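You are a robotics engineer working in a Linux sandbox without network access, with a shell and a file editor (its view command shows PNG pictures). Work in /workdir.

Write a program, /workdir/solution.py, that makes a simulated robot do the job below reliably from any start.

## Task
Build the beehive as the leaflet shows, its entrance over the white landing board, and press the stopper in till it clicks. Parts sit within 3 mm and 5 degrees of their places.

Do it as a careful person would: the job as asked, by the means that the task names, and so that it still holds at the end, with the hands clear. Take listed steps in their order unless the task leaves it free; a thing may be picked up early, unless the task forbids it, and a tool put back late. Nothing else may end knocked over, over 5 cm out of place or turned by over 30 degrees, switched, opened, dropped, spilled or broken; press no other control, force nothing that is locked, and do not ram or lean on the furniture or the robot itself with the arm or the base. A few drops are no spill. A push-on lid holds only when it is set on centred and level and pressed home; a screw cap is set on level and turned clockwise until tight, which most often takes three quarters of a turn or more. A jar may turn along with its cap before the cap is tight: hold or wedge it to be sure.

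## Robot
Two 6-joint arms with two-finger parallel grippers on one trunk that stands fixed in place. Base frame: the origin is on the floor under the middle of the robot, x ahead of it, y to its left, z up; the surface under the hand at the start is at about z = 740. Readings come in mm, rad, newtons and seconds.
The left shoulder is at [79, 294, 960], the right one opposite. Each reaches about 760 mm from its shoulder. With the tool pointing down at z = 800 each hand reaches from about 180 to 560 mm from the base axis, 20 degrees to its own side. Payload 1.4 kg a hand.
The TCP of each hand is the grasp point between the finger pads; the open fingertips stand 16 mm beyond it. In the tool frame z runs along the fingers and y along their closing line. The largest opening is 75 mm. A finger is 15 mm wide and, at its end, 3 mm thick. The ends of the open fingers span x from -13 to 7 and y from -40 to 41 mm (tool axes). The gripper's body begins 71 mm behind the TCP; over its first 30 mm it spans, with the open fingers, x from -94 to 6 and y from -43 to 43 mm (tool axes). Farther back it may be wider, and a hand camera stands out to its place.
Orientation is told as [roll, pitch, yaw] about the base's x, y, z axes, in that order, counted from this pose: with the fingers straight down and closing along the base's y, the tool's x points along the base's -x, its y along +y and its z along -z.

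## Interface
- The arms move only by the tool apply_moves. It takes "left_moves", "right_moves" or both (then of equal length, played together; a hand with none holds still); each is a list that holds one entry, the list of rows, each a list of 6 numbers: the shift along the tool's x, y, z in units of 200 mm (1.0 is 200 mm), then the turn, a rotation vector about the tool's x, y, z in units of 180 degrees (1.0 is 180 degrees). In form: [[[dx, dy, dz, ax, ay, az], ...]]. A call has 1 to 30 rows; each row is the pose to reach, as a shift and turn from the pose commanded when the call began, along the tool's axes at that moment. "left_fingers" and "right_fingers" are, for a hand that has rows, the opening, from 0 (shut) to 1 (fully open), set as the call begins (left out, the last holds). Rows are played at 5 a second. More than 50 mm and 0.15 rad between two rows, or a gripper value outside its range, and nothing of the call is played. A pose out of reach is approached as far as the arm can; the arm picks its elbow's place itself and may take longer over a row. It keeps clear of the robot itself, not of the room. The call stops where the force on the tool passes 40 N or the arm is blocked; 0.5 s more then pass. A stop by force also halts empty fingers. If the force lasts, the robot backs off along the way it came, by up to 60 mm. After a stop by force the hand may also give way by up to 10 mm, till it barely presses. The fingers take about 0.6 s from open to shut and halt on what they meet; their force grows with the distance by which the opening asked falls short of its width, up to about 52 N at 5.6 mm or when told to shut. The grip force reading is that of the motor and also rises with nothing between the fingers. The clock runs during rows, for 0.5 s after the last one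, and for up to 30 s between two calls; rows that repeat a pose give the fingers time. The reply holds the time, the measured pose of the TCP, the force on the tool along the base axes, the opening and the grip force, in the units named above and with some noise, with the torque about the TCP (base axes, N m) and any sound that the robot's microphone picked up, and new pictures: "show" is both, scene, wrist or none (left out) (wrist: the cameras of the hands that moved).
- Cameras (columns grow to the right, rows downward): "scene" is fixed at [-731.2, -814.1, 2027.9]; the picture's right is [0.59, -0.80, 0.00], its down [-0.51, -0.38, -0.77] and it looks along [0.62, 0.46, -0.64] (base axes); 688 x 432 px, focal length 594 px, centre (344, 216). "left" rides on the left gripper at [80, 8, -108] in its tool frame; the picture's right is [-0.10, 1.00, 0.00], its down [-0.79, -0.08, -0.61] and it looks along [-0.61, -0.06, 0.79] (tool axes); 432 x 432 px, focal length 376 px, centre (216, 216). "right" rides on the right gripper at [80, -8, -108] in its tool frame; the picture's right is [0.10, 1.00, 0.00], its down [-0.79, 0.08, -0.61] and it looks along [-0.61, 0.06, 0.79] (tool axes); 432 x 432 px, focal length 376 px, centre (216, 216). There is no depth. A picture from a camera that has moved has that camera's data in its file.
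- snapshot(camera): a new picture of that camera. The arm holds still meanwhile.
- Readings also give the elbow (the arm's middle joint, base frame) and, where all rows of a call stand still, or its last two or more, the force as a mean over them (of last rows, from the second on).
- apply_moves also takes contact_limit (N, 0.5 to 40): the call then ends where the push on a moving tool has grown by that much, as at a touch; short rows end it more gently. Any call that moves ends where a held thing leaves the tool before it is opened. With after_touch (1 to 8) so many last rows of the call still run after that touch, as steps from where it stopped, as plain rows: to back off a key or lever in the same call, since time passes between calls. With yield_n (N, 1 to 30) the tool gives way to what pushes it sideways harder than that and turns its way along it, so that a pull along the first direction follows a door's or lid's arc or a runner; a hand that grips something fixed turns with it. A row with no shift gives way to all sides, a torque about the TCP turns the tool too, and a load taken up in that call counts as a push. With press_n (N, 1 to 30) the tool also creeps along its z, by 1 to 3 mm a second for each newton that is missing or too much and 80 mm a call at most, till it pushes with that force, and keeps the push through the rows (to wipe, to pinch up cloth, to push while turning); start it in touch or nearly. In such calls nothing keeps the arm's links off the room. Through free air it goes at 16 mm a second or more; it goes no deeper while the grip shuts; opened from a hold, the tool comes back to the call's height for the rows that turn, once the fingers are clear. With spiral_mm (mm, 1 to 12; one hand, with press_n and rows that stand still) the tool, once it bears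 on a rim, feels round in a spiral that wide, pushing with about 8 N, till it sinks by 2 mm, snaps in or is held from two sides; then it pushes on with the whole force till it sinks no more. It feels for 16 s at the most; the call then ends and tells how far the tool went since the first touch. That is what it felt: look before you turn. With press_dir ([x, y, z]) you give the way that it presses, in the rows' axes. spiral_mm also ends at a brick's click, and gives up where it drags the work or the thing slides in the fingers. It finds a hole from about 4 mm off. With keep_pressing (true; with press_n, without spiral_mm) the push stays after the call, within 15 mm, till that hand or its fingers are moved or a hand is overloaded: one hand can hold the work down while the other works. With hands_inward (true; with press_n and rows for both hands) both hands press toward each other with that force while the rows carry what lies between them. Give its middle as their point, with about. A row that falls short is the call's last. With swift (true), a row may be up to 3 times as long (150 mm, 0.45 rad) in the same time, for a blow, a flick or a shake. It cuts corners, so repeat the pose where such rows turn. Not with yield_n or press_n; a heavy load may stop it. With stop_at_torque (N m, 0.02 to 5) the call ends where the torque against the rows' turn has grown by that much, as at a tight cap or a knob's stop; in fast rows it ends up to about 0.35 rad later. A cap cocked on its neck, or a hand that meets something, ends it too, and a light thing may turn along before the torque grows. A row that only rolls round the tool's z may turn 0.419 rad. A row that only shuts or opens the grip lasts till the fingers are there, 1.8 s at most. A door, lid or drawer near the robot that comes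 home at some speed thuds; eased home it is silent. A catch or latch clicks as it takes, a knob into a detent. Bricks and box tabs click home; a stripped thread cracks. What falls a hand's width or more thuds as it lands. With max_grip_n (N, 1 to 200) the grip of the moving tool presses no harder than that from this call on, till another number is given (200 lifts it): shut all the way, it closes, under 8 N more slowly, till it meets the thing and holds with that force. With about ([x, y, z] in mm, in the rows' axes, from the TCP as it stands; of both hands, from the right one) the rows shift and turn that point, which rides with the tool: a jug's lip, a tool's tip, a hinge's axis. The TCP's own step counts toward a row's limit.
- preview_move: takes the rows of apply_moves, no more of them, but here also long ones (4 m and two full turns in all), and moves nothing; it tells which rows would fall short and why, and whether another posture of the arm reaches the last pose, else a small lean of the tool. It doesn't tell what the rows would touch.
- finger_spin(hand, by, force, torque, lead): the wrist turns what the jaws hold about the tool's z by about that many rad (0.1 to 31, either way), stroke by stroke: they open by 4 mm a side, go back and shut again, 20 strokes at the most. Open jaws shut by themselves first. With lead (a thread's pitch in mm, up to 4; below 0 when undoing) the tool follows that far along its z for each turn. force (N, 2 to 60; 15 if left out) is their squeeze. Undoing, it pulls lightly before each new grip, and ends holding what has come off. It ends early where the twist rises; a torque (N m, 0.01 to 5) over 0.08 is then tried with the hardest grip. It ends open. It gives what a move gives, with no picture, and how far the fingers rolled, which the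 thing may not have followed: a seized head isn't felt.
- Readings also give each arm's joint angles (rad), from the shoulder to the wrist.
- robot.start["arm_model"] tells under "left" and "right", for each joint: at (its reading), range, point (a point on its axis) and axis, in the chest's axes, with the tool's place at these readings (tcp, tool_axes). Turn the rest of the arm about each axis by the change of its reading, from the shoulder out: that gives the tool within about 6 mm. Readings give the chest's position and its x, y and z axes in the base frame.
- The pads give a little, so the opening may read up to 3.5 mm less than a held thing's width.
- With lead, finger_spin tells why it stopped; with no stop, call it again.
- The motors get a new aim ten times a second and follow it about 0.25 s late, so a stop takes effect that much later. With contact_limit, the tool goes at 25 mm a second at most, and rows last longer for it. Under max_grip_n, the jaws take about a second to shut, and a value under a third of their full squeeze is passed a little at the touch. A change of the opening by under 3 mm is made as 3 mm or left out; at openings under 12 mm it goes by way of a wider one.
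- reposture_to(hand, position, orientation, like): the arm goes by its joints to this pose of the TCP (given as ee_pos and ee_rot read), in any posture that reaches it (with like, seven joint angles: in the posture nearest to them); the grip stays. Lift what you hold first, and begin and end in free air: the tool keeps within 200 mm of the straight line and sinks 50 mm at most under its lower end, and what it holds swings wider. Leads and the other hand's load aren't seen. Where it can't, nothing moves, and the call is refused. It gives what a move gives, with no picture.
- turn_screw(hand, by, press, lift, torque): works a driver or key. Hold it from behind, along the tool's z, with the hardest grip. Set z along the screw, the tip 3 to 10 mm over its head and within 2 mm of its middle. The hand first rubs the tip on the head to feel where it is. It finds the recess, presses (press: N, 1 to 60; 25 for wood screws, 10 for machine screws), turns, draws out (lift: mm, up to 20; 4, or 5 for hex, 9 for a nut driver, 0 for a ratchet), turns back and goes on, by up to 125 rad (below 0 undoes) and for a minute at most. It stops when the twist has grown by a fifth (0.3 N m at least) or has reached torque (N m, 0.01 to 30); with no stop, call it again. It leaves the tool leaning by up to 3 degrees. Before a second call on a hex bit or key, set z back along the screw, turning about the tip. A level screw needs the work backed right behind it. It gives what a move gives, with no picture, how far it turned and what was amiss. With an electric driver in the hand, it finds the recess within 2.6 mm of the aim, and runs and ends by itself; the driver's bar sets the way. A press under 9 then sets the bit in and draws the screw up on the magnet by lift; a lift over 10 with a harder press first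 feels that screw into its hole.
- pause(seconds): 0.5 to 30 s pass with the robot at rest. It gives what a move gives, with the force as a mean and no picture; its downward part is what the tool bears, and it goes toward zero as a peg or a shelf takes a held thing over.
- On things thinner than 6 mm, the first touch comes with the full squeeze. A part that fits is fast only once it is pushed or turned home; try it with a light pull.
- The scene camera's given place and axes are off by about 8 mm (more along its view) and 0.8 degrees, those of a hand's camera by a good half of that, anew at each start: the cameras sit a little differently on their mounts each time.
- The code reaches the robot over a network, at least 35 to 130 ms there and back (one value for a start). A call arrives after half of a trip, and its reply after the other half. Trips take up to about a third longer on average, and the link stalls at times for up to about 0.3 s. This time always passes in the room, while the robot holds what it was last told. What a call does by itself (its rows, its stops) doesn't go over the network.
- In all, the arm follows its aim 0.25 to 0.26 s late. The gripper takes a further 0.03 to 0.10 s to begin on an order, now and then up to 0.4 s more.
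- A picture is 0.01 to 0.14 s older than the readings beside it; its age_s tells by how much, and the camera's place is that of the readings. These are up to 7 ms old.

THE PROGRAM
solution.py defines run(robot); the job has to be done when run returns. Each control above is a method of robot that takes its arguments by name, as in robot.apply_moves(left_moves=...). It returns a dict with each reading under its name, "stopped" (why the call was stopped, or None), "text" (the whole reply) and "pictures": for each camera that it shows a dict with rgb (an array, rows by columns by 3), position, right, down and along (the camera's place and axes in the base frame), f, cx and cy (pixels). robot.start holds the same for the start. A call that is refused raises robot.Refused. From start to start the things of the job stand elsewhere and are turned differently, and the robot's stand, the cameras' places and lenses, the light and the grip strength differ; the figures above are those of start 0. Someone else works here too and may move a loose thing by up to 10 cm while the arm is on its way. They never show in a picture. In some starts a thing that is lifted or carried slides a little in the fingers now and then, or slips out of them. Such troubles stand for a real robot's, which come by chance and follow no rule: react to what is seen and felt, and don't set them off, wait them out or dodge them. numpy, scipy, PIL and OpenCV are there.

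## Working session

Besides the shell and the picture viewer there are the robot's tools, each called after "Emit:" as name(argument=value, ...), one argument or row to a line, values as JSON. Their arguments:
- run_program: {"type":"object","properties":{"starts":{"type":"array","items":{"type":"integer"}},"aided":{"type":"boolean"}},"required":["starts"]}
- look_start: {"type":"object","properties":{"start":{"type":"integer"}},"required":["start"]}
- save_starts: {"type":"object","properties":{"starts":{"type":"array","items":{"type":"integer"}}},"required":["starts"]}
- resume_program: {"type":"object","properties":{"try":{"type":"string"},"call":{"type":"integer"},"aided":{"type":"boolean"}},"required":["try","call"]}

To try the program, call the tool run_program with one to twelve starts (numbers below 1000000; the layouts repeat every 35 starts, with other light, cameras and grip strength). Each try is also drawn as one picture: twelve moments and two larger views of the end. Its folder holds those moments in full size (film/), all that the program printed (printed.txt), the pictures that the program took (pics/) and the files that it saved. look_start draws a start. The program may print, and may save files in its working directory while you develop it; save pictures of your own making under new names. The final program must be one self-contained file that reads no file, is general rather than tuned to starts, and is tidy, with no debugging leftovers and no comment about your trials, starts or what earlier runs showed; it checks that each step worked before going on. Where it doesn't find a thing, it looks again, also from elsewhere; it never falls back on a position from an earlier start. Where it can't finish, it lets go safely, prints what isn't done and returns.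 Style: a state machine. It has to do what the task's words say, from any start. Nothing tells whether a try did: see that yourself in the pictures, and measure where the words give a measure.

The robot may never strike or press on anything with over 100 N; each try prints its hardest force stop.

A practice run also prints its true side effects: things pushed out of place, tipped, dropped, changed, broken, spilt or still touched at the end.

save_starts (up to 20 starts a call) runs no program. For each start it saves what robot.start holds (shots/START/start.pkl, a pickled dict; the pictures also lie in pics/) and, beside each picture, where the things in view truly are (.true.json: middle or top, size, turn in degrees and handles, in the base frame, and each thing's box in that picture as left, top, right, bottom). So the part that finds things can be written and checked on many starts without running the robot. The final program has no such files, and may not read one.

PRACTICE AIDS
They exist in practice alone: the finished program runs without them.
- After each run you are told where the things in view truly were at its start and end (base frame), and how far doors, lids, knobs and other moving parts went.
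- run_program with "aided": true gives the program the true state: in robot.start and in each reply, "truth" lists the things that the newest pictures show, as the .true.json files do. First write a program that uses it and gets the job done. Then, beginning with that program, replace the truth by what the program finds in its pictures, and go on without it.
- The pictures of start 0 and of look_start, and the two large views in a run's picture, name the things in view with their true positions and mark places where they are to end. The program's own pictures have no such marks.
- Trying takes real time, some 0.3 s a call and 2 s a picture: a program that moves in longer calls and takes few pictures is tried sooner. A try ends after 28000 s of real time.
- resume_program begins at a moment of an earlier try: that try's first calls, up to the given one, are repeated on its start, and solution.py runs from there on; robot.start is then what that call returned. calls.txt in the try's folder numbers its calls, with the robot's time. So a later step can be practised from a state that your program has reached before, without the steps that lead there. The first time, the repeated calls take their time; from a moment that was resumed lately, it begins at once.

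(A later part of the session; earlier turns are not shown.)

View /workdir/pics/m.png

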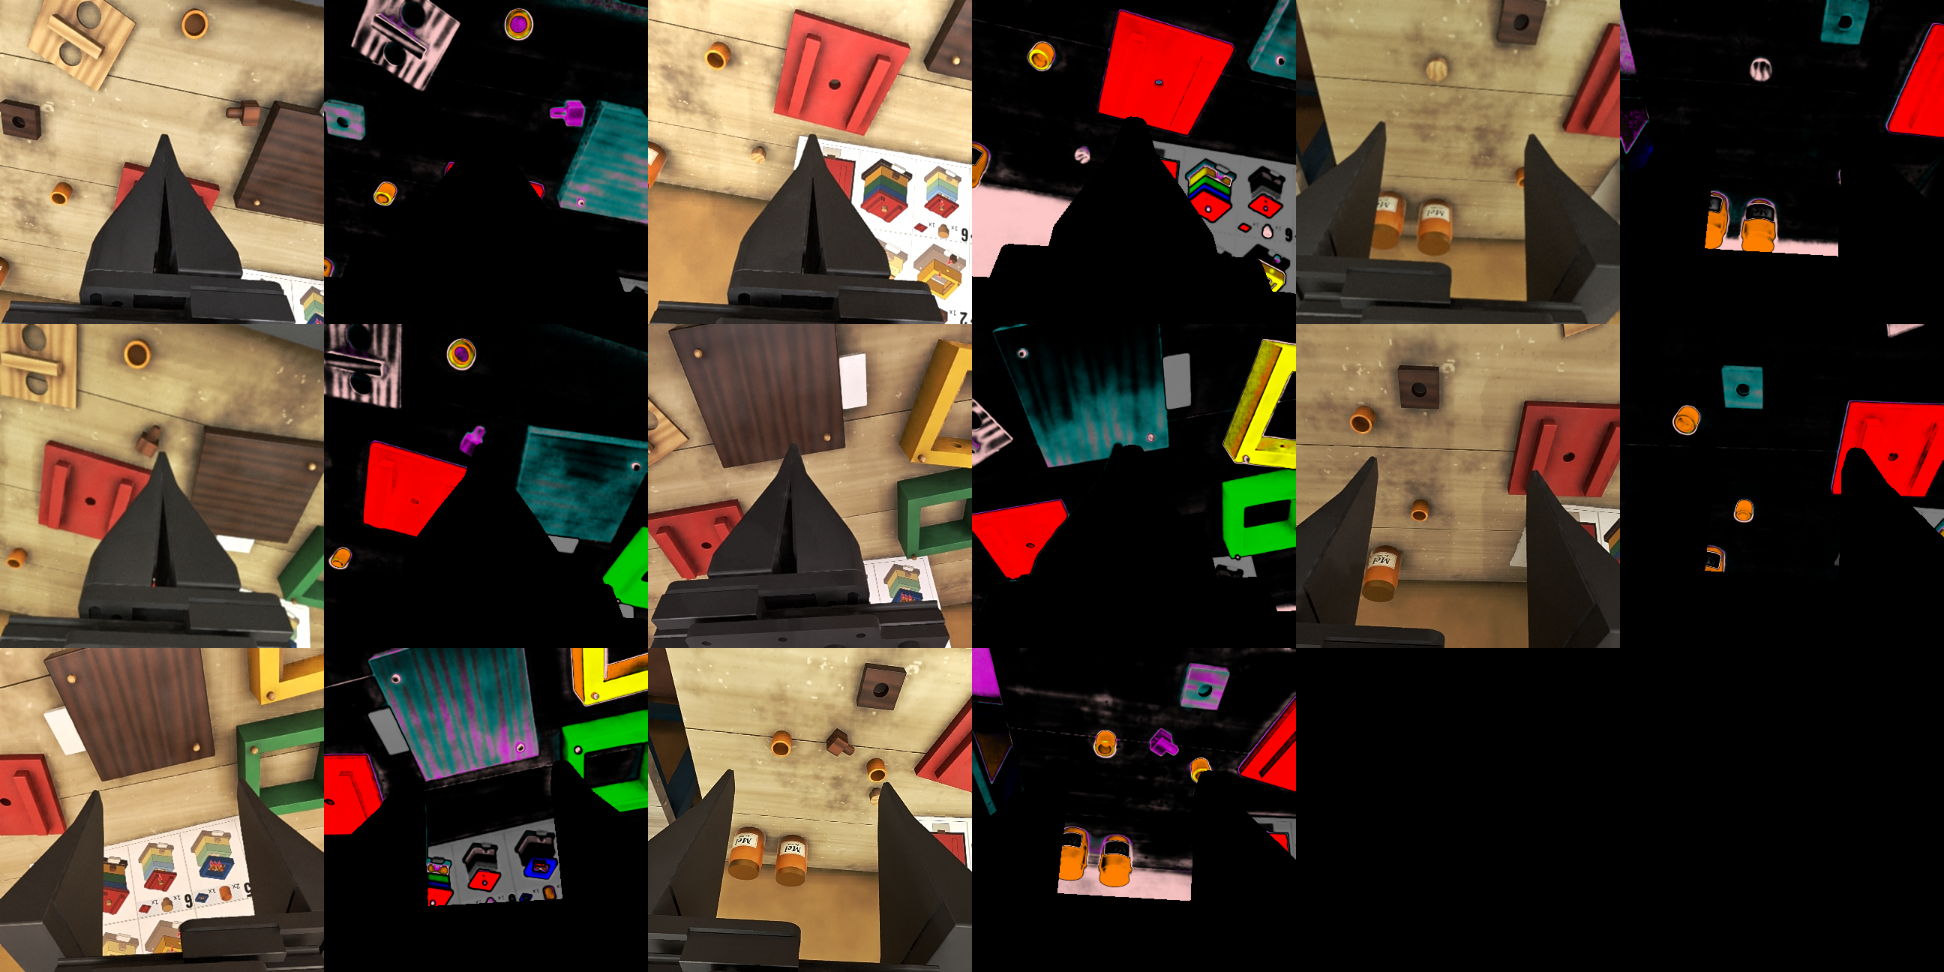

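```bash
cd /workdir; ls; ls dev dev/src runs; cat dev/src/a_geometry.py dev/src/b_models.py
```

```text
dev
pics
runs
shots
solution.py
start0
tools_sum.py
dev:
__pycache__
base.py
e1.py
env.py
g1.pkl
g1.py
g2.py
g3.py
g4.py
g5.py
g6.py
h1.py
h2.py
h3.py
harness.py
k0.py
kin.py
logs.py
mont.py
src
t_col.py
t_geo.py
t_m.py
t_paint.py
t_tip.py
vis0.py
x_fric.py
x_survey.py

dev/src:
a_geometry.py
b_models.py
c_belief.py
d_arm.py
e_vision.py

runs:
002_start1
004_start0
005_start9
006_start9
007_start9
008_start9
009_start0
009_start11
009_start16
009_start2
009_start21
009_start26
009_start4
009_start7
010_start9
011_start1
011_start12
011_start13
011_start18
011_start19
011_start28
011_start33
011_start6
"""Builds the beehive of the leaflet with two arms and their hand cameras.

Every part is found by its colour and measured by fitting its edges. One Kalman filter
holds the parts' poses together with the errors of the arms and of the camera mounts.
A state machine fetches the parts in the leaflet's order, lines each one up by sight,
sets it in and checks it. Lengths are in mm, angles in rad, poses are 4 x 4 matrices.
"""
import enum
import itertools
from dataclasses import dataclass

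import cv2
import numpy as np
from scipy.linalg import block_diag
from scipy.spatial.transform import Rotation

# ---------------------------------------------------------------- geometry

X, Y, Z = 0, 1, 2
TABLE = 740.0
WORK_AREA = np.array([[130.0, -600.0], [900.0, 820.0]])
inv = np.linalg.inv
norm = np.linalg.norm
rad = np.radians


def turn(axis, angle):
    """Poses turned about a coordinate axis."""
    i, j = (axis + 1) % 3, (axis + 2) % 3
    pose = np.zeros(np.shape(angle) + (4, 4)) + np.eye(4)
    pose[..., i, i] = pose[..., j, j] = np.cos(angle)
    pose[..., j, i] = np.sin(angle)
    pose[..., i, j] = -np.sin(angle)
    return pose


def shift(vector):
    """Poses shifted by vectors."""
    pose = np.zeros(np.shape(vector)[:-1] + (4, 4)) + np.eye(4)
    pose[..., :3, 3] = vector
    return pose


def lift(height):
    return shift([0, 0, height])


def as_pose(step):
    """The pose of a shift and a rotation vector."""
    pose = shift(step[:3])
    pose[:3, :3] = Rotation.from_rotvec(step[3:]).as_matrix()
    return pose


def as_step(pose):
    """The shift and rotation vector of poses."""
    return np.concatenate([pose[..., :3, 3], Rotation.from_matrix(pose[..., :3, :3]).as_rotvec()], -1)


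def carry(pose, points):
    """Points moved by poses."""
    return points @ np.swapaxes(pose[..., :3, :3], -1, -2) + pose[..., None, :3, 3]


def adjoint(pose):
    """Takes small steps in a pose's own axes to steps in the base frame."""
    axes, place = pose[:3, :3], pose[:3, 3]
    return np.block([[axes, np.cross(place, axes.T).T], [np.zeros((3, 3)), axes]])


def unit(vectors):
    return vectors / (norm(vectors, axis=-1, keepdims=True) + 1e-12)


def heading(pose):
    return np.arctan2(pose[1, 0], pose[0, 0])


def lean(pose):
    return np.arccos(np.clip(pose[2, 2], -1, 1))


def cuboid(low, high):
    return np.array(list(itertools.product(*zip(low, high))), float)


# ---------------------------------------------------------------- kinematics

DOWN = turn(Y, np.pi)
JOINT_AXES = (Z, Y, Y, Y, X, Z)
LINKS = np.array([[20, 0, 0], [0, 0, 264], [245, 0, 60], [0, 0, -74], [0, 0, 0], [-44, 0, -166.3]])
LINK_MASSES = ((1, 1.5, (0, 0, 132)), (2, 1.0, (125, 0, 55)), (3, 0.45, (0, 0, -55)),
               (4, 0.4, (0, 0, 0)), (5, 0.7, (-5, 0, -80)))
UPPER_ARM, FOREARM = norm(LINKS[1]), norm(LINKS[2])
ELBOW_STRAIGHT = np.arctan2(60, 245) - np.pi / 2
JOINT_LOW = np.array([-2.0, -1.2, -1.12, -3.1, -1.53, -2.05])
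JOINT_HIGH = np.array([2.0, 2.05, 1.48, -0.04, 1.53, 2.05])


def tool_pose(place, bearing, tilt):
    """The tool with its fingers tilted from straight down toward a bearing."""
    return shift(place) @ turn(Z, bearing) @ turn(Y, -tilt) @ DOWN


def chain(root, joints):
    """The frames of the six joints and, last, of the tool."""
    pose, frames = shift(root), []
    for j, axis in enumerate(JOINT_AXES):
        frames.append(pose @ turn(axis, joints[..., j]))
        pose = frames[-1] @ shift(LINKS[j])
    return frames + [pose @ DOWN]


def joint_twists(frames):
    """How each joint moves the tool, as steps in the base frame."""
    axes = np.array([frame[:3, axis] for frame, axis in zip(frames, JOINT_AXES)])
    points = np.array([frame[:3, 3] for frame in frames[:6]])
    return np.c_[np.cross(points, axes), axes].T


def gravity_torques(joints):
    frames = chain(np.zeros(3), joints)
    torques = np.zeros(joints.shape)
    for link, mass, centre in LINK_MASSES:
        place = frames[link] @ np.r_[centre, 1]
        for j in range(1, link + 1):
            lever, axis = place - frames[j][..., 3], frames[j][..., JOINT_AXES[j]]
            torques[..., j] += 9.81e-3 * mass * (lever[..., X] * axis[..., Y] - lever[..., Y] * axis[..., X])
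    return torques


def to_polar(joints):
    """Joint angles as swing, the wrist's radius and height, pitch, yaw and roll."""
    polar = np.array(joints, float)
    upper, fore = joints[..., 1], joints[..., 1] + joints[..., 2] - ELBOW_STRAIGHT
    polar[..., 1] = UPPER_ARM * np.sin(upper) + FOREARM * np.sin(fore)
    polar[..., 2] = UPPER_ARM * np.cos(upper) + FOREARM * np.cos(fore)
    polar[..., 3] = joints[..., 1:4].sum(-1)
    return polar


def from_polar(polar):
    """The reverse of to_polar; out of reach, the arm comes out straight."""
    joints = np.array(polar, float)
    span = np.hypot(polar[..., 1], polar[..., 2])
    bend = np.arccos(np.clip((span ** 2 - UPPER_ARM ** 2 - FOREARM ** 2) / (2 * UPPER_ARM * FOREARM), -1, 1))
    joints[..., 1] = (np.arctan2(polar[..., 1], polar[..., 2])
                      - np.arctan2(FOREARM * np.sin(bend), UPPER_ARM + FOREARM * np.cos(bend)))
    joints[..., 2] = bend + ELBOW_STRAIGHT
    joints[..., 3] = polar[..., 3] - joints[..., 1] - joints[..., 2]
    return joints


def solve_joints(root, tool):
    """The joint angles that put the tool at these poses."""
    flange = tool @ DOWN @ shift(-LINKS[5])
    wrist = flange[..., :3, 3] - root
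    swing = np.arctan2(wrist[..., Y], wrist[..., X])
    rest = turn(Z, -swing) @ flange
    pitch = np.arctan2(rest[..., 0, 2], rest[..., 2, 2])
    return from_polar(np.stack([
        swing,
        np.hypot(wrist[..., X], wrist[..., Y]) - LINKS[0, X] - LINKS[3, Z] * np.sin(pitch),
        wrist[..., Z] - LINKS[3, Z] * np.cos(pitch),
        pitch,
        np.arcsin(np.clip(-rest[..., 1, 2], -1, 1)),
        np.arctan2(rest[..., 1, 0], rest[..., 1, 1])], -1))


def joint_margin(joints):
    """How far the joints are from their nearest limit."""
    return np.minimum(joints - JOINT_LOW, JOINT_HIGH - joints).min(-1)


# ---------------------------------------------------------------- shapes

AXES = np.eye(3)


class Shape:
    """The solids of a thing and points along its edges, in its own frame."""

    def __init__(self):
        self.boxes, self.rods, self.hulls = np.zeros((0, 2, 3)), [], []
        self.points, self.tangents, self.edges = np.zeros((0, 3)), np.zeros((0, 3)), np.zeros(0, int)

    def edge(self, points, tangents):
        self.edges = np.r_[self.edges, np.full(len(points), len(self.points))]
        self.tangents = np.vstack([self.tangents, np.broadcast_to(tangents, points.shape)])
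        self.points = np.vstack([self.points, points])
        return self

    def wires(self, low, high):
        for a, b in itertools.combinations(cuboid(low, high), 2):
            if np.count_nonzero(b - a) == 1:
                count = int(1.9 * norm(b - a) ** 0.5) - 2
                self.edge(np.linspace(a, b, max(count, 1) + 2)[1:-1], unit(b - a))
        return self

    def ring(self, centre, radius, axis=Z):
        angle = np.linspace(0, 2 * np.pi, 4 * int(3 + radius / 3), endpoint=False)[:, None]
        u, v = AXES[(axis + 1) % 3], AXES[(axis + 2) % 3]
        points = centre + radius * (np.cos(angle) * u + np.sin(angle) * v)
        for arc in np.split(np.c_[points, np.cos(angle) * v - np.sin(angle) * u], 4):
            self.edge(arc[:, :3], arc[:, 3:])
        return self

    def solid(self, low, high, painted=True):
        self.boxes = np.vstack([self.boxes, [[low, high]]])
        if painted:
            self.hulls.append(cuboid(low, high))
        return self

    def box(self, low, high, painted=True):
        return self.solid(low, high, painted).wires(low, high)

    def rod(self, foot, radius, length, axis=Z, painted=True):
        foot = np.array(foot, float)
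        self.rods.append((foot, radius, length, axis))
        if painted:
            rim = Shape().ring(foot, radius, axis).points
            self.hulls.append(np.vstack([rim, rim + length * AXES[axis]]))
        return self

    def bounds(self):
        return np.array([self.points.min(0), self.points.max(0)])

    def outline(self, eye):
        """Edge points, their directions and edge numbers, with the flanks of round solids."""
        points, tangents, edges = [self.points], [self.tangents], [self.edges]
        for foot, radius, length, axis in self.rods:
            toward = (eye - foot) * (1 - AXES[axis])
            cosine = min(radius / (norm(toward) + 1e-9), 1)
            along = np.linspace(0, length, int(length / 4) + 4)[1:-1, None] * AXES[axis]
            for side in (-1, 1):
                out = cosine * unit(toward) + side * np.sqrt(1 - cosine ** 2) * np.cross(AXES[axis], unit(toward))
                edges.append(np.full(len(along), sum(map(len, points))))
                points.append(foot + radius * out + along)
                tangents.append(np.tile(AXES[axis], (len(along), 1)))
        return np.vstack(points), np.vstack(tangents), np.concatenate(edges)

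    def hides(self, eye, points, inset):
        """Which points the solids, shrunk by an inset, hide from the eye."""
        rays = points - eye + 1e-7
        near, far = ((self.boxes[:, k, None] + sign * inset - eye) / rays for k, sign in ((0, 1), (1, -1)))
        spans = list(zip(np.minimum(near, far).max(2), np.maximum(near, far).min(2)))
        for foot, radius, length, axis in self.rods:
            start, flat = (eye - foot) * (1 - AXES[axis]), rays * (1 - AXES[axis])
            a, b = (flat ** 2).sum(1), flat @ start
            root = np.sqrt(np.maximum(b * b - a * (start @ start - (radius - inset) ** 2), 0))
            ends = (foot[axis] + np.array([[inset], [length - inset]]) - eye[axis]) / rays[:, axis]
            spans.append((np.maximum((-b - root) / a, ends.min(0)), np.minimum((root - b) / a, ends.max(0))))
        return np.any([(enter < leave) & (enter < 1) & (leave > 0) for enter, leave in spans], axis=0)

    def distance(self, points):
        """From points to the nearest solid; below zero inside one."""
        gaps = [np.maximum(low - points, points - high) for low, high in self.boxes]
        for foot, radius, length, axis in self.rods:
            along = (points - foot)[:, axis]
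            gaps.append(np.c_[norm((points - foot) * (1 - AXES[axis]), axis=1) - radius,
                              np.maximum(-along, along - length)])
        return np.min([norm(np.maximum(gap, 0), axis=1) + np.minimum(gap.max(1), 0) for gap in gaps], axis=0)


def pegged(shape, height):
    for corner in (-60, 60):
        shape.rod((corner, corner, height), 4, 8, painted=False)
    return shape


def hive_box(height):
    shape = Shape().wires((-70, -70, 0), (70, 70, height)).wires((-50, -50, 0), (50, 50, height))
    for near, far in ((-70, -50), (50, 70)):
        shape.solid((near, -70, 0), (far, 70, height)).solid((-70, near, 0), (70, far, height))
    return pegged(shape, height)


def peg_spots(height):
    return [np.array([(c, c, height + 3), (c * 0.7, c, height), (c, c * 0.7, height)]) for c in (-60, 60)]


def hole_spots(y):
    return [np.array([(0, y, 25), (-14, y, 33), (14, y, 33)])]


# ---------------------------------------------------------------- the kit

@dataclass(eq=False)
class Kind:
    """A kind of thing. Its frame has z up from its underside and the hive's front toward -y."""
    name: str
    colour: str
    shape: Shape
    turns: int = 1          # equal positions in one turn about z; 0 if it is round
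    spots: tuple = ()       # marks that tell its quarter turns apart: a point and two beside it
    holds: tuple = ()       # where to take it: the TCP, the fingers' bearing, the width
    depth: float = 0.0      # how far it travels into its seat
    entry: tuple = (0, 0, -1)


def both_ways(*holds):
    return [(place, bearing + back, width) for place, bearing, width in holds for back in (0, np.pi)]


def end_walls(z):
    return both_ways(((0, -60, z), 0, 20), ((0, 60, z), 0, 20))


def side_walls(z, x=60, width=20):
    return both_ways(((-x, 0, z), np.pi / 2, width), ((x, 0, z), np.pi / 2, width))


def all_round(z, width):
    return [((0, 0, z), bearing, width) for bearing in rad(np.arange(0, 360, 15))]


FLOOR = Kind("hive floor", "dark",
             pegged(Shape().box((-84, -84, 0), (84, 84, 28)), 28).box((-30, -114, 15), (30, -84, 25), False),
             spots=peg_spots(28) + [np.array([(0, -102, 25), (-55, -108, 25), (55, -108, 25)])])
NEST = Kind("yellow nest box", "yellow",
            hive_box(50).box((-50, -50, 34), (-43, 50, 41), False).box((43, -50, 34), (50, 50, 41), False)
            .ring((0, -70, 25), 7.5, Y).ring((0, -50, 25), 7.5, Y),
            spots=peg_spots(50) + hole_spots(-70) + hole_spots(-50), holds=end_walls(42), depth=10)
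BROOD = Kind("green brood box", "green", hive_box(50),
             turns=2, spots=peg_spots(50), holds=end_walls(42) + side_walls(42), depth=10)
HONEY = Kind("blue honey box", "blue",
             hive_box(36).box((-50, -38, 0), (50, 38, 5), False)
             .rod((-24, 0, 5), 19, 6, painted=False).rod((24, 0, 5), 19, 6, painted=False)
             .ring((-24, 0, 11), 19).ring((-24, 0, 11), 15).ring((24, 0, 11), 19).ring((24, 0, 11), 15),
             turns=2, spots=peg_spots(36), holds=end_walls(29) + side_walls(32), depth=10)
ROOF = Kind("red hive roof", "red",
            Shape().box((-76, -76, 0), (76, 76, 18)).ring((0, 0, 18), 8.3)
            .box((-54.3, -60, 18), (-38, 60, 36)).box((38, -60, 18), (54.3, 60, 36)),
            turns=2, holds=side_walls(36.5, 46, 16), depth=10)
DIVIDER = Kind("brood divider", "pale",
               Shape().box((-49, -49, 0), (49, 49, 6)).box((-6.6, -32, 6), (6.6, 32, 24))
               .ring((-26, 0, 6), 14).ring((26, 0, 6), 14),
               turns=2, holds=both_ways(((0, 0, 24.5), np.pi / 2, 13)), depth=9)
SPOUT = Kind("entrance spout", "brown",
             Shape().box((-13, -20, 0), (13, 0, 26)).rod((0, 0, 13), 7.2, 18, Y).ring((0, 18, 13), 7, Y),
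             holds=both_ways(((0, -11, 21), np.pi / 2, 26)), depth=19, entry=(0, 1, 0))
CUP = Kind("feeder cup", "orange",
           Shape().rod((0, 0, 0), 14, 27).ring((0, 0, 0), 14).ring((0, 0, 27), 14).ring((0, 0, 27), 11),
           turns=0, holds=all_round(25, 28), depth=6)
STOPPER = Kind("vent stopper", "pale",
               Shape().rod((0, 0, 11), 13, 15).rod((0, 0, 0), 8, 11)
               .ring((0, 0, 26), 13).ring((0, 0, 11), 13).ring((0, 0, 0), 7.5),
               turns=0, holds=all_round(28, 26), depth=11)
HOLDER = Kind("stopper holder", "dark", Shape().box((-24, -24, 0), (24, 24, 16)).ring((0, 0, 16), 9.2), turns=4)
JAR = Kind("honey jar", "orange", Shape().rod((0, 0, 0), 32, 90).ring((0, 0, 0), 32).ring((0, 0, 90), 30), turns=0)
LEAFLET = Kind("leaflet", "white", Shape().box((-210, -20, 0), (210, 0, 297)))
LEAFLET_LEAN = rad(27)

# The leaflet's order, with each part's seat in the frame of the hive floor.
ASSEMBLY = ((NEST, (0, 0, 28)), (SPOUT, (0, -70, 40)), (DIVIDER, (0, 0, 69)), (BROOD, (0, 0, 78)),
            (HONEY, (0, 0, 128)), (CUP, (-24, 0, 133)), (CUP, (24, 0, 133)), (ROOF, (0, 0, 164)),
            (STOPPER, (0, 0, 171)))

# Cuts through a finger: height along the tool, front, back, thickness.
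FINGER = ((16, -5, 7, 2), (-10, -27, 7, 6.3), (-32, -50, 7, 15.5), (-52, -92, 7, 23), (-61, -94, 7, 23))
FINGERTIP = np.array([7.0, 1.2, 16.0])


def finger_solids(opening, side):
    cuts = [np.array([(x, side * (opening / 2 + y), z) for x in (front, back) for y in (0, thick)])
            for z, front, back, thick in FINGER]
    return [np.vstack(pair) for pair in zip(cuts, cuts[1:])]


def hand_solids(opening):
    """Convex pieces of the gripper in the tool frame: fingers, then carriers and rail."""
    half = max(opening / 2 + 23, 36)
    return (finger_solids(opening, -1) + finger_solids(opening, 1)
            + [cuboid((-94, -half, -71), (7, half, -61)), cuboid((-94, -43, -101), (7, 43, -71))])
```

```bash
cd /workdir; cat dev/src/c_belief.py dev/src/d_arm.py
```

```text
# ---------------------------------------------------------------- estimation

class Belief:
    """A Kalman filter over bodies that hang on one another and on the arms."""

    def __init__(self):
        self.cov = np.zeros((0, 0))
        self.members = []

    def enrol(self, member, spread):
        first = len(self.cov)
        self.cov = block_diag(self.cov, np.diag(np.square(spread)))
        self.members.append(member)
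        return slice(first, len(self.cov))

    def relative(self, frame, body):
        """How errors of the state show in a body's pose as seen from another."""
        twists = np.zeros((6, len(self.cov)))
        for member, sign in ((body, 1), (frame, -1)):
            while member is not None:
                twists[:, member.slot] += sign * member.twists()
                member = member.parent
        return adjoint(inv(body.pose)) @ twists

    def doubt(self, frame, body):
        slope = self.relative(frame, body)
        return slope @ self.cov @ slope.T

    def absorb(self, frame, body, seen, info, pull):
        """Take in a body's pose as seen from a frame, with the normal equations of its fit."""
        total = np.zeros(len(self.cov))
        for _ in range(3):
            slope = self.relative(frame, body)
            gap = as_step(inv(body.pose) @ frame.pose @ seen)
            gain = self.cov @ slope.T @ inv(np.eye(6) + info @ slope @ self.cov @ slope.T)
            step = gain @ (info @ (gap + slope @ total) + pull) - total
            for member in self.members:
                member.nudge(step[member.slot])
            total += step
        self.cov -= gain @ info @ slope @ self.cov
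        self.cov = (self.cov + self.cov.T) / 2

    def rehang(self, body, parent):
        """Let a body ride on another parent, keeping what is known of it."""
        change = np.eye(len(self.cov))
        change[body.slot] = self.relative(parent, body)
        self.cov = change @ self.cov @ change.T
        body.local = body.pose if parent is None else inv(parent.pose) @ body.pose
        body.parent = parent

    def loosen(self, body, spread, axes=None):
        """Add doubt to a body's pose, along the axes of a pose or those of the base."""
        turned = np.kron(np.eye(2), body.pose[:3, :3].T @ (np.eye(3) if axes is None else axes[:3, :3]))
        self.cov[body.slot, body.slot] += turned @ np.diag(np.square(spread)) @ turned.T

    def restart(self, body, pose, spread, parent=None):
        """Forget what was known of a body and put it at a pose."""
        self.cov[body.slot] = self.cov[:, body.slot] = 0
        body.parent, body.local = parent, pose if parent is None else inv(parent.pose) @ pose
        self.loosen(body, spread, None if parent is None else parent.pose)

    def fade(self, states, kept, spread):
        """Let some states partly forget their value."""
        self.cov[states] *= kept
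        self.cov[:, states] *= kept
        self.cov[states, states] += (1 - kept ** 2) * np.diag(np.square(spread))


class Body:
    """A rigid thing whose pose is estimated relative to a parent."""

    def __init__(self, belief, parent, local, spread):
        self.parent, self.local = parent, local
        self.slot = belief.enrol(self, spread)

    @property
    def pose(self):
        return self.local if self.parent is None else self.parent.pose @ self.local

    def twists(self):
        return adjoint(self.pose)

    def nudge(self, step):
        self.local = self.local @ as_pose(step)


# ---------------------------------------------------------------- arms

FULL_OPENING = 75.0
OFFSET_SPREAD = [0.035] * 6
FLEX_SPREAD = [0, 0.0015, 0.002, 0.008, 0.008, 0]
PLAY_SPREAD = [0.002, 0.001, 0.001, 0.001, 0.001, 0.002]
DRIFT_SPREAD = [0.002, 0.0015, 0.002, 0.003, 0.003, 0.003]
FRICTION = np.array([0.005, 0.004, 0.011, 0.010, 0.009, 0.008])
FRICTION_PER_LOAD = np.array([0, 0.001, 0, 0, 0, 0])
SWAY = np.array([1, 1, -1, 1, 1, -1])
ROW_SHIFT, ROW_TURN, MOST_ROWS = 44.0, 0.135, 28


def camera_pose(shot):
    pose = shift(shot["position"])
    pose[:3, :3] = Rotation.from_matrix(np.c_[shot["right"], shot["down"], shot["along"]]).as_matrix()
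    return pose


class Arm:
    """One arm: where it truly is, and how to move its soft, sticking joints exactly."""

    parent = None

    def __init__(self, robot, side, belief):
        self.robot, self.side, self.belief = robot, side, belief
        self.hand = 1 if side == "left" else -1
        self.root = np.array([60.0, 300.0 * self.hand, 960.0])
        self.errors = np.zeros((4, 6))
        self.slot = belief.enrol(self, OFFSET_SPREAD + FLEX_SPREAD + PLAY_SPREAD + DRIFT_SPREAD)
        self.motors = None
        self.sense = np.zeros(6)
        self.slack = np.zeros(6)
        self.read(robot.start)
        self.aim = self.motors.copy()
        self.command = chain(self.root, self.aim)[-1]
        mount = inv(self.command) @ camera_pose(robot.start["pictures"][side])
        self.camera = Body(belief, self, mount, [5, 5, 6, 0.008, 0.008, 0.008])

    def read(self, reply):
        """Take the joint angles from a reply, sharpened by its reading of the tool's pose."""
        angle, flip = reply[self.side + "_joint angles"], -self.hand
        motors = np.array([flip * angle[0], angle[1], angle[3] - np.pi / 2, angle[4] - np.pi / 2,
                           -flip * (angle[5] - np.pi / 2), -flip * angle[6]])
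        tool = shift(reply[self.side + "_ee_pos"])
        tool[:3, :3] = Rotation.from_euler("xyz", reply[self.side + "_ee_rot"]).as_matrix() @ DOWN[:3, :3]
        frames = chain(self.root, motors)
        weight = np.array([0.006] * 3 + [1.0] * 3)
        slope = weight[:, None] * adjoint(inv(frames[-1])) @ joint_twists(frames)
        motors += np.linalg.solve(slope.T @ slope + np.eye(6), slope.T @ (weight * as_step(inv(frames[-1]) @ tool)))
        self.reply, self.opening = reply, max(reply[self.side + "_grip_width"], 0.0)
        self.arrive(motors)

    def arrive(self, motors):
        if self.motors is not None:
            kept = np.exp(-0.03 - norm(motors - self.motors) / 0.8)
            self.errors[3] *= kept
            self.belief.fade(slice(self.slot.stop - 6, self.slot.stop), kept, DRIFT_SPREAD)
        self.motors = motors
        self.causes = np.array([np.ones(6), gravity_torques(motors), self.sense, np.ones(6)])
        self.nudge(np.zeros(24))

    def nudge(self, step):
        self.errors += step.reshape(4, 6)
        self.joints = self.motors + (self.errors * self.causes).sum(0)
        self.frames = chain(self.root, self.joints)
        self.pose = self.frames[-1]

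    def twists(self):
        return (joint_twists(self.frames)[:, None] * self.causes).reshape(6, 24)

    def to_motors(self, joints):
        """The readings at which the joints truly have these angles."""
        offset, flex, play, drift = self.errors
        return joints - offset - flex * gravity_torques(joints) - play * self.sense - drift

    def solve(self, tool):
        return solve_joints(self.root, tool)

    def margin(self, joints):
        return np.minimum(joint_margin(joints), joint_margin(joints - self.errors[0]))

    def friction(self, motors):
        return FRICTION + FRICTION_PER_LOAD * np.abs(gravity_torques(motors))

    def play(self, aims, opening=None, show=False, **options):
        """Send joint aims, one row each. Tells whether they were played to the end."""
        poses = chain(self.root, np.array(aims))[-1]
        if opening is not None:
            options[self.side + "_fingers"] = float(np.clip(opening / FULL_OPENING, 0, 1))
        while len(poses):
            rows = as_step(inv(self.command) @ poses[:MOST_ROWS]) / np.repeat([200, np.pi], 3)
            count = int(np.argmax(np.r_[norm(rows[:, 3:], axis=1) > 0.8, True]))
            self.command, poses = poses[count - 1], poses[count:]
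            options[self.side + "_moves"] = [rows[:count].tolist()]
            self.read(self.robot.apply_moves(show="wrist" if show and not len(poses) else "none", **options))
            if self.reply["stopped"]:
                self.aim, self.sense = self.motors.copy(), np.zeros(6)
                self.command = chain(self.root, self.aim)[-1]
                return False
        self.aim = aims[-1]
        return True

    def follow(self, path, pace=1.0, **options):
        """Move along a close-spaced path of true joint angles, leading each joint by its friction."""
        motors = self.to_motors(np.asarray(path))
        senses = []
        for step in np.diff(motors, axis=0, prepend=[self.motors]):
            self.sense = np.clip(self.sense + step / 0.003, -1, 1)
            senses.append(self.sense)
        aims = np.vstack([self.aim, motors + self.slack + self.friction(motors) * senses])
        poses = chain(self.root, aims)[-1]
        steps = as_step(inv(poses[:-1]) @ poses[1:])
        effort = np.maximum(norm(steps[:, :3], axis=1) / ROW_SHIFT, norm(steps[:, 3:], axis=1) / ROW_TURN)
        clock = np.r_[0, np.cumsum(effort / pace + 1e-6)]
        speed = np.minimum(np.arange(1, int(clock[-1]) + 3) / 2, 1)
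        speed = np.minimum(speed, speed[::-1])
        times = np.cumsum(speed) / speed.sum() * clock[-1]
        travelled = np.abs(motors[-1] - self.motors) > 0.02
        done = self.play(np.array([np.interp(times, clock, aim) for aim in aims.T]).T, **options)
        if done:
            self.slack += 0.6 * travelled * np.clip(motors[-1] - self.motors, -0.03, 0.03)
        return done

    def sway(self, path, strengths, **options):
        """Follow a short path with each joint rocked against its friction, so that none sticks."""
        motors = self.to_motors(np.asarray(path))
        rocking = np.outer(np.asarray(strengths) * (-1) ** np.arange(len(strengths)), SWAY) * self.friction(motors)
        self.sense = np.zeros(6)
        return self.play(motors + self.slack + rocking, **options)

    def settle(self, joints, **options):
        """Come to rest exactly at true joint angles close by."""
        done = self.sway([joints] * 9, [2.0, 2.0, 1.7, 1.5, 1.3, 1.1, 0.9, 0.6, 0], **options)
        if done:
            self.slack += 0.8 * np.clip(self.to_motors(joints) - self.motors, -0.03, 0.03)
        return done

    def set_fingers(self, opening, **options):
        return self.play([self.aim] * 5, opening=opening, **options)
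```

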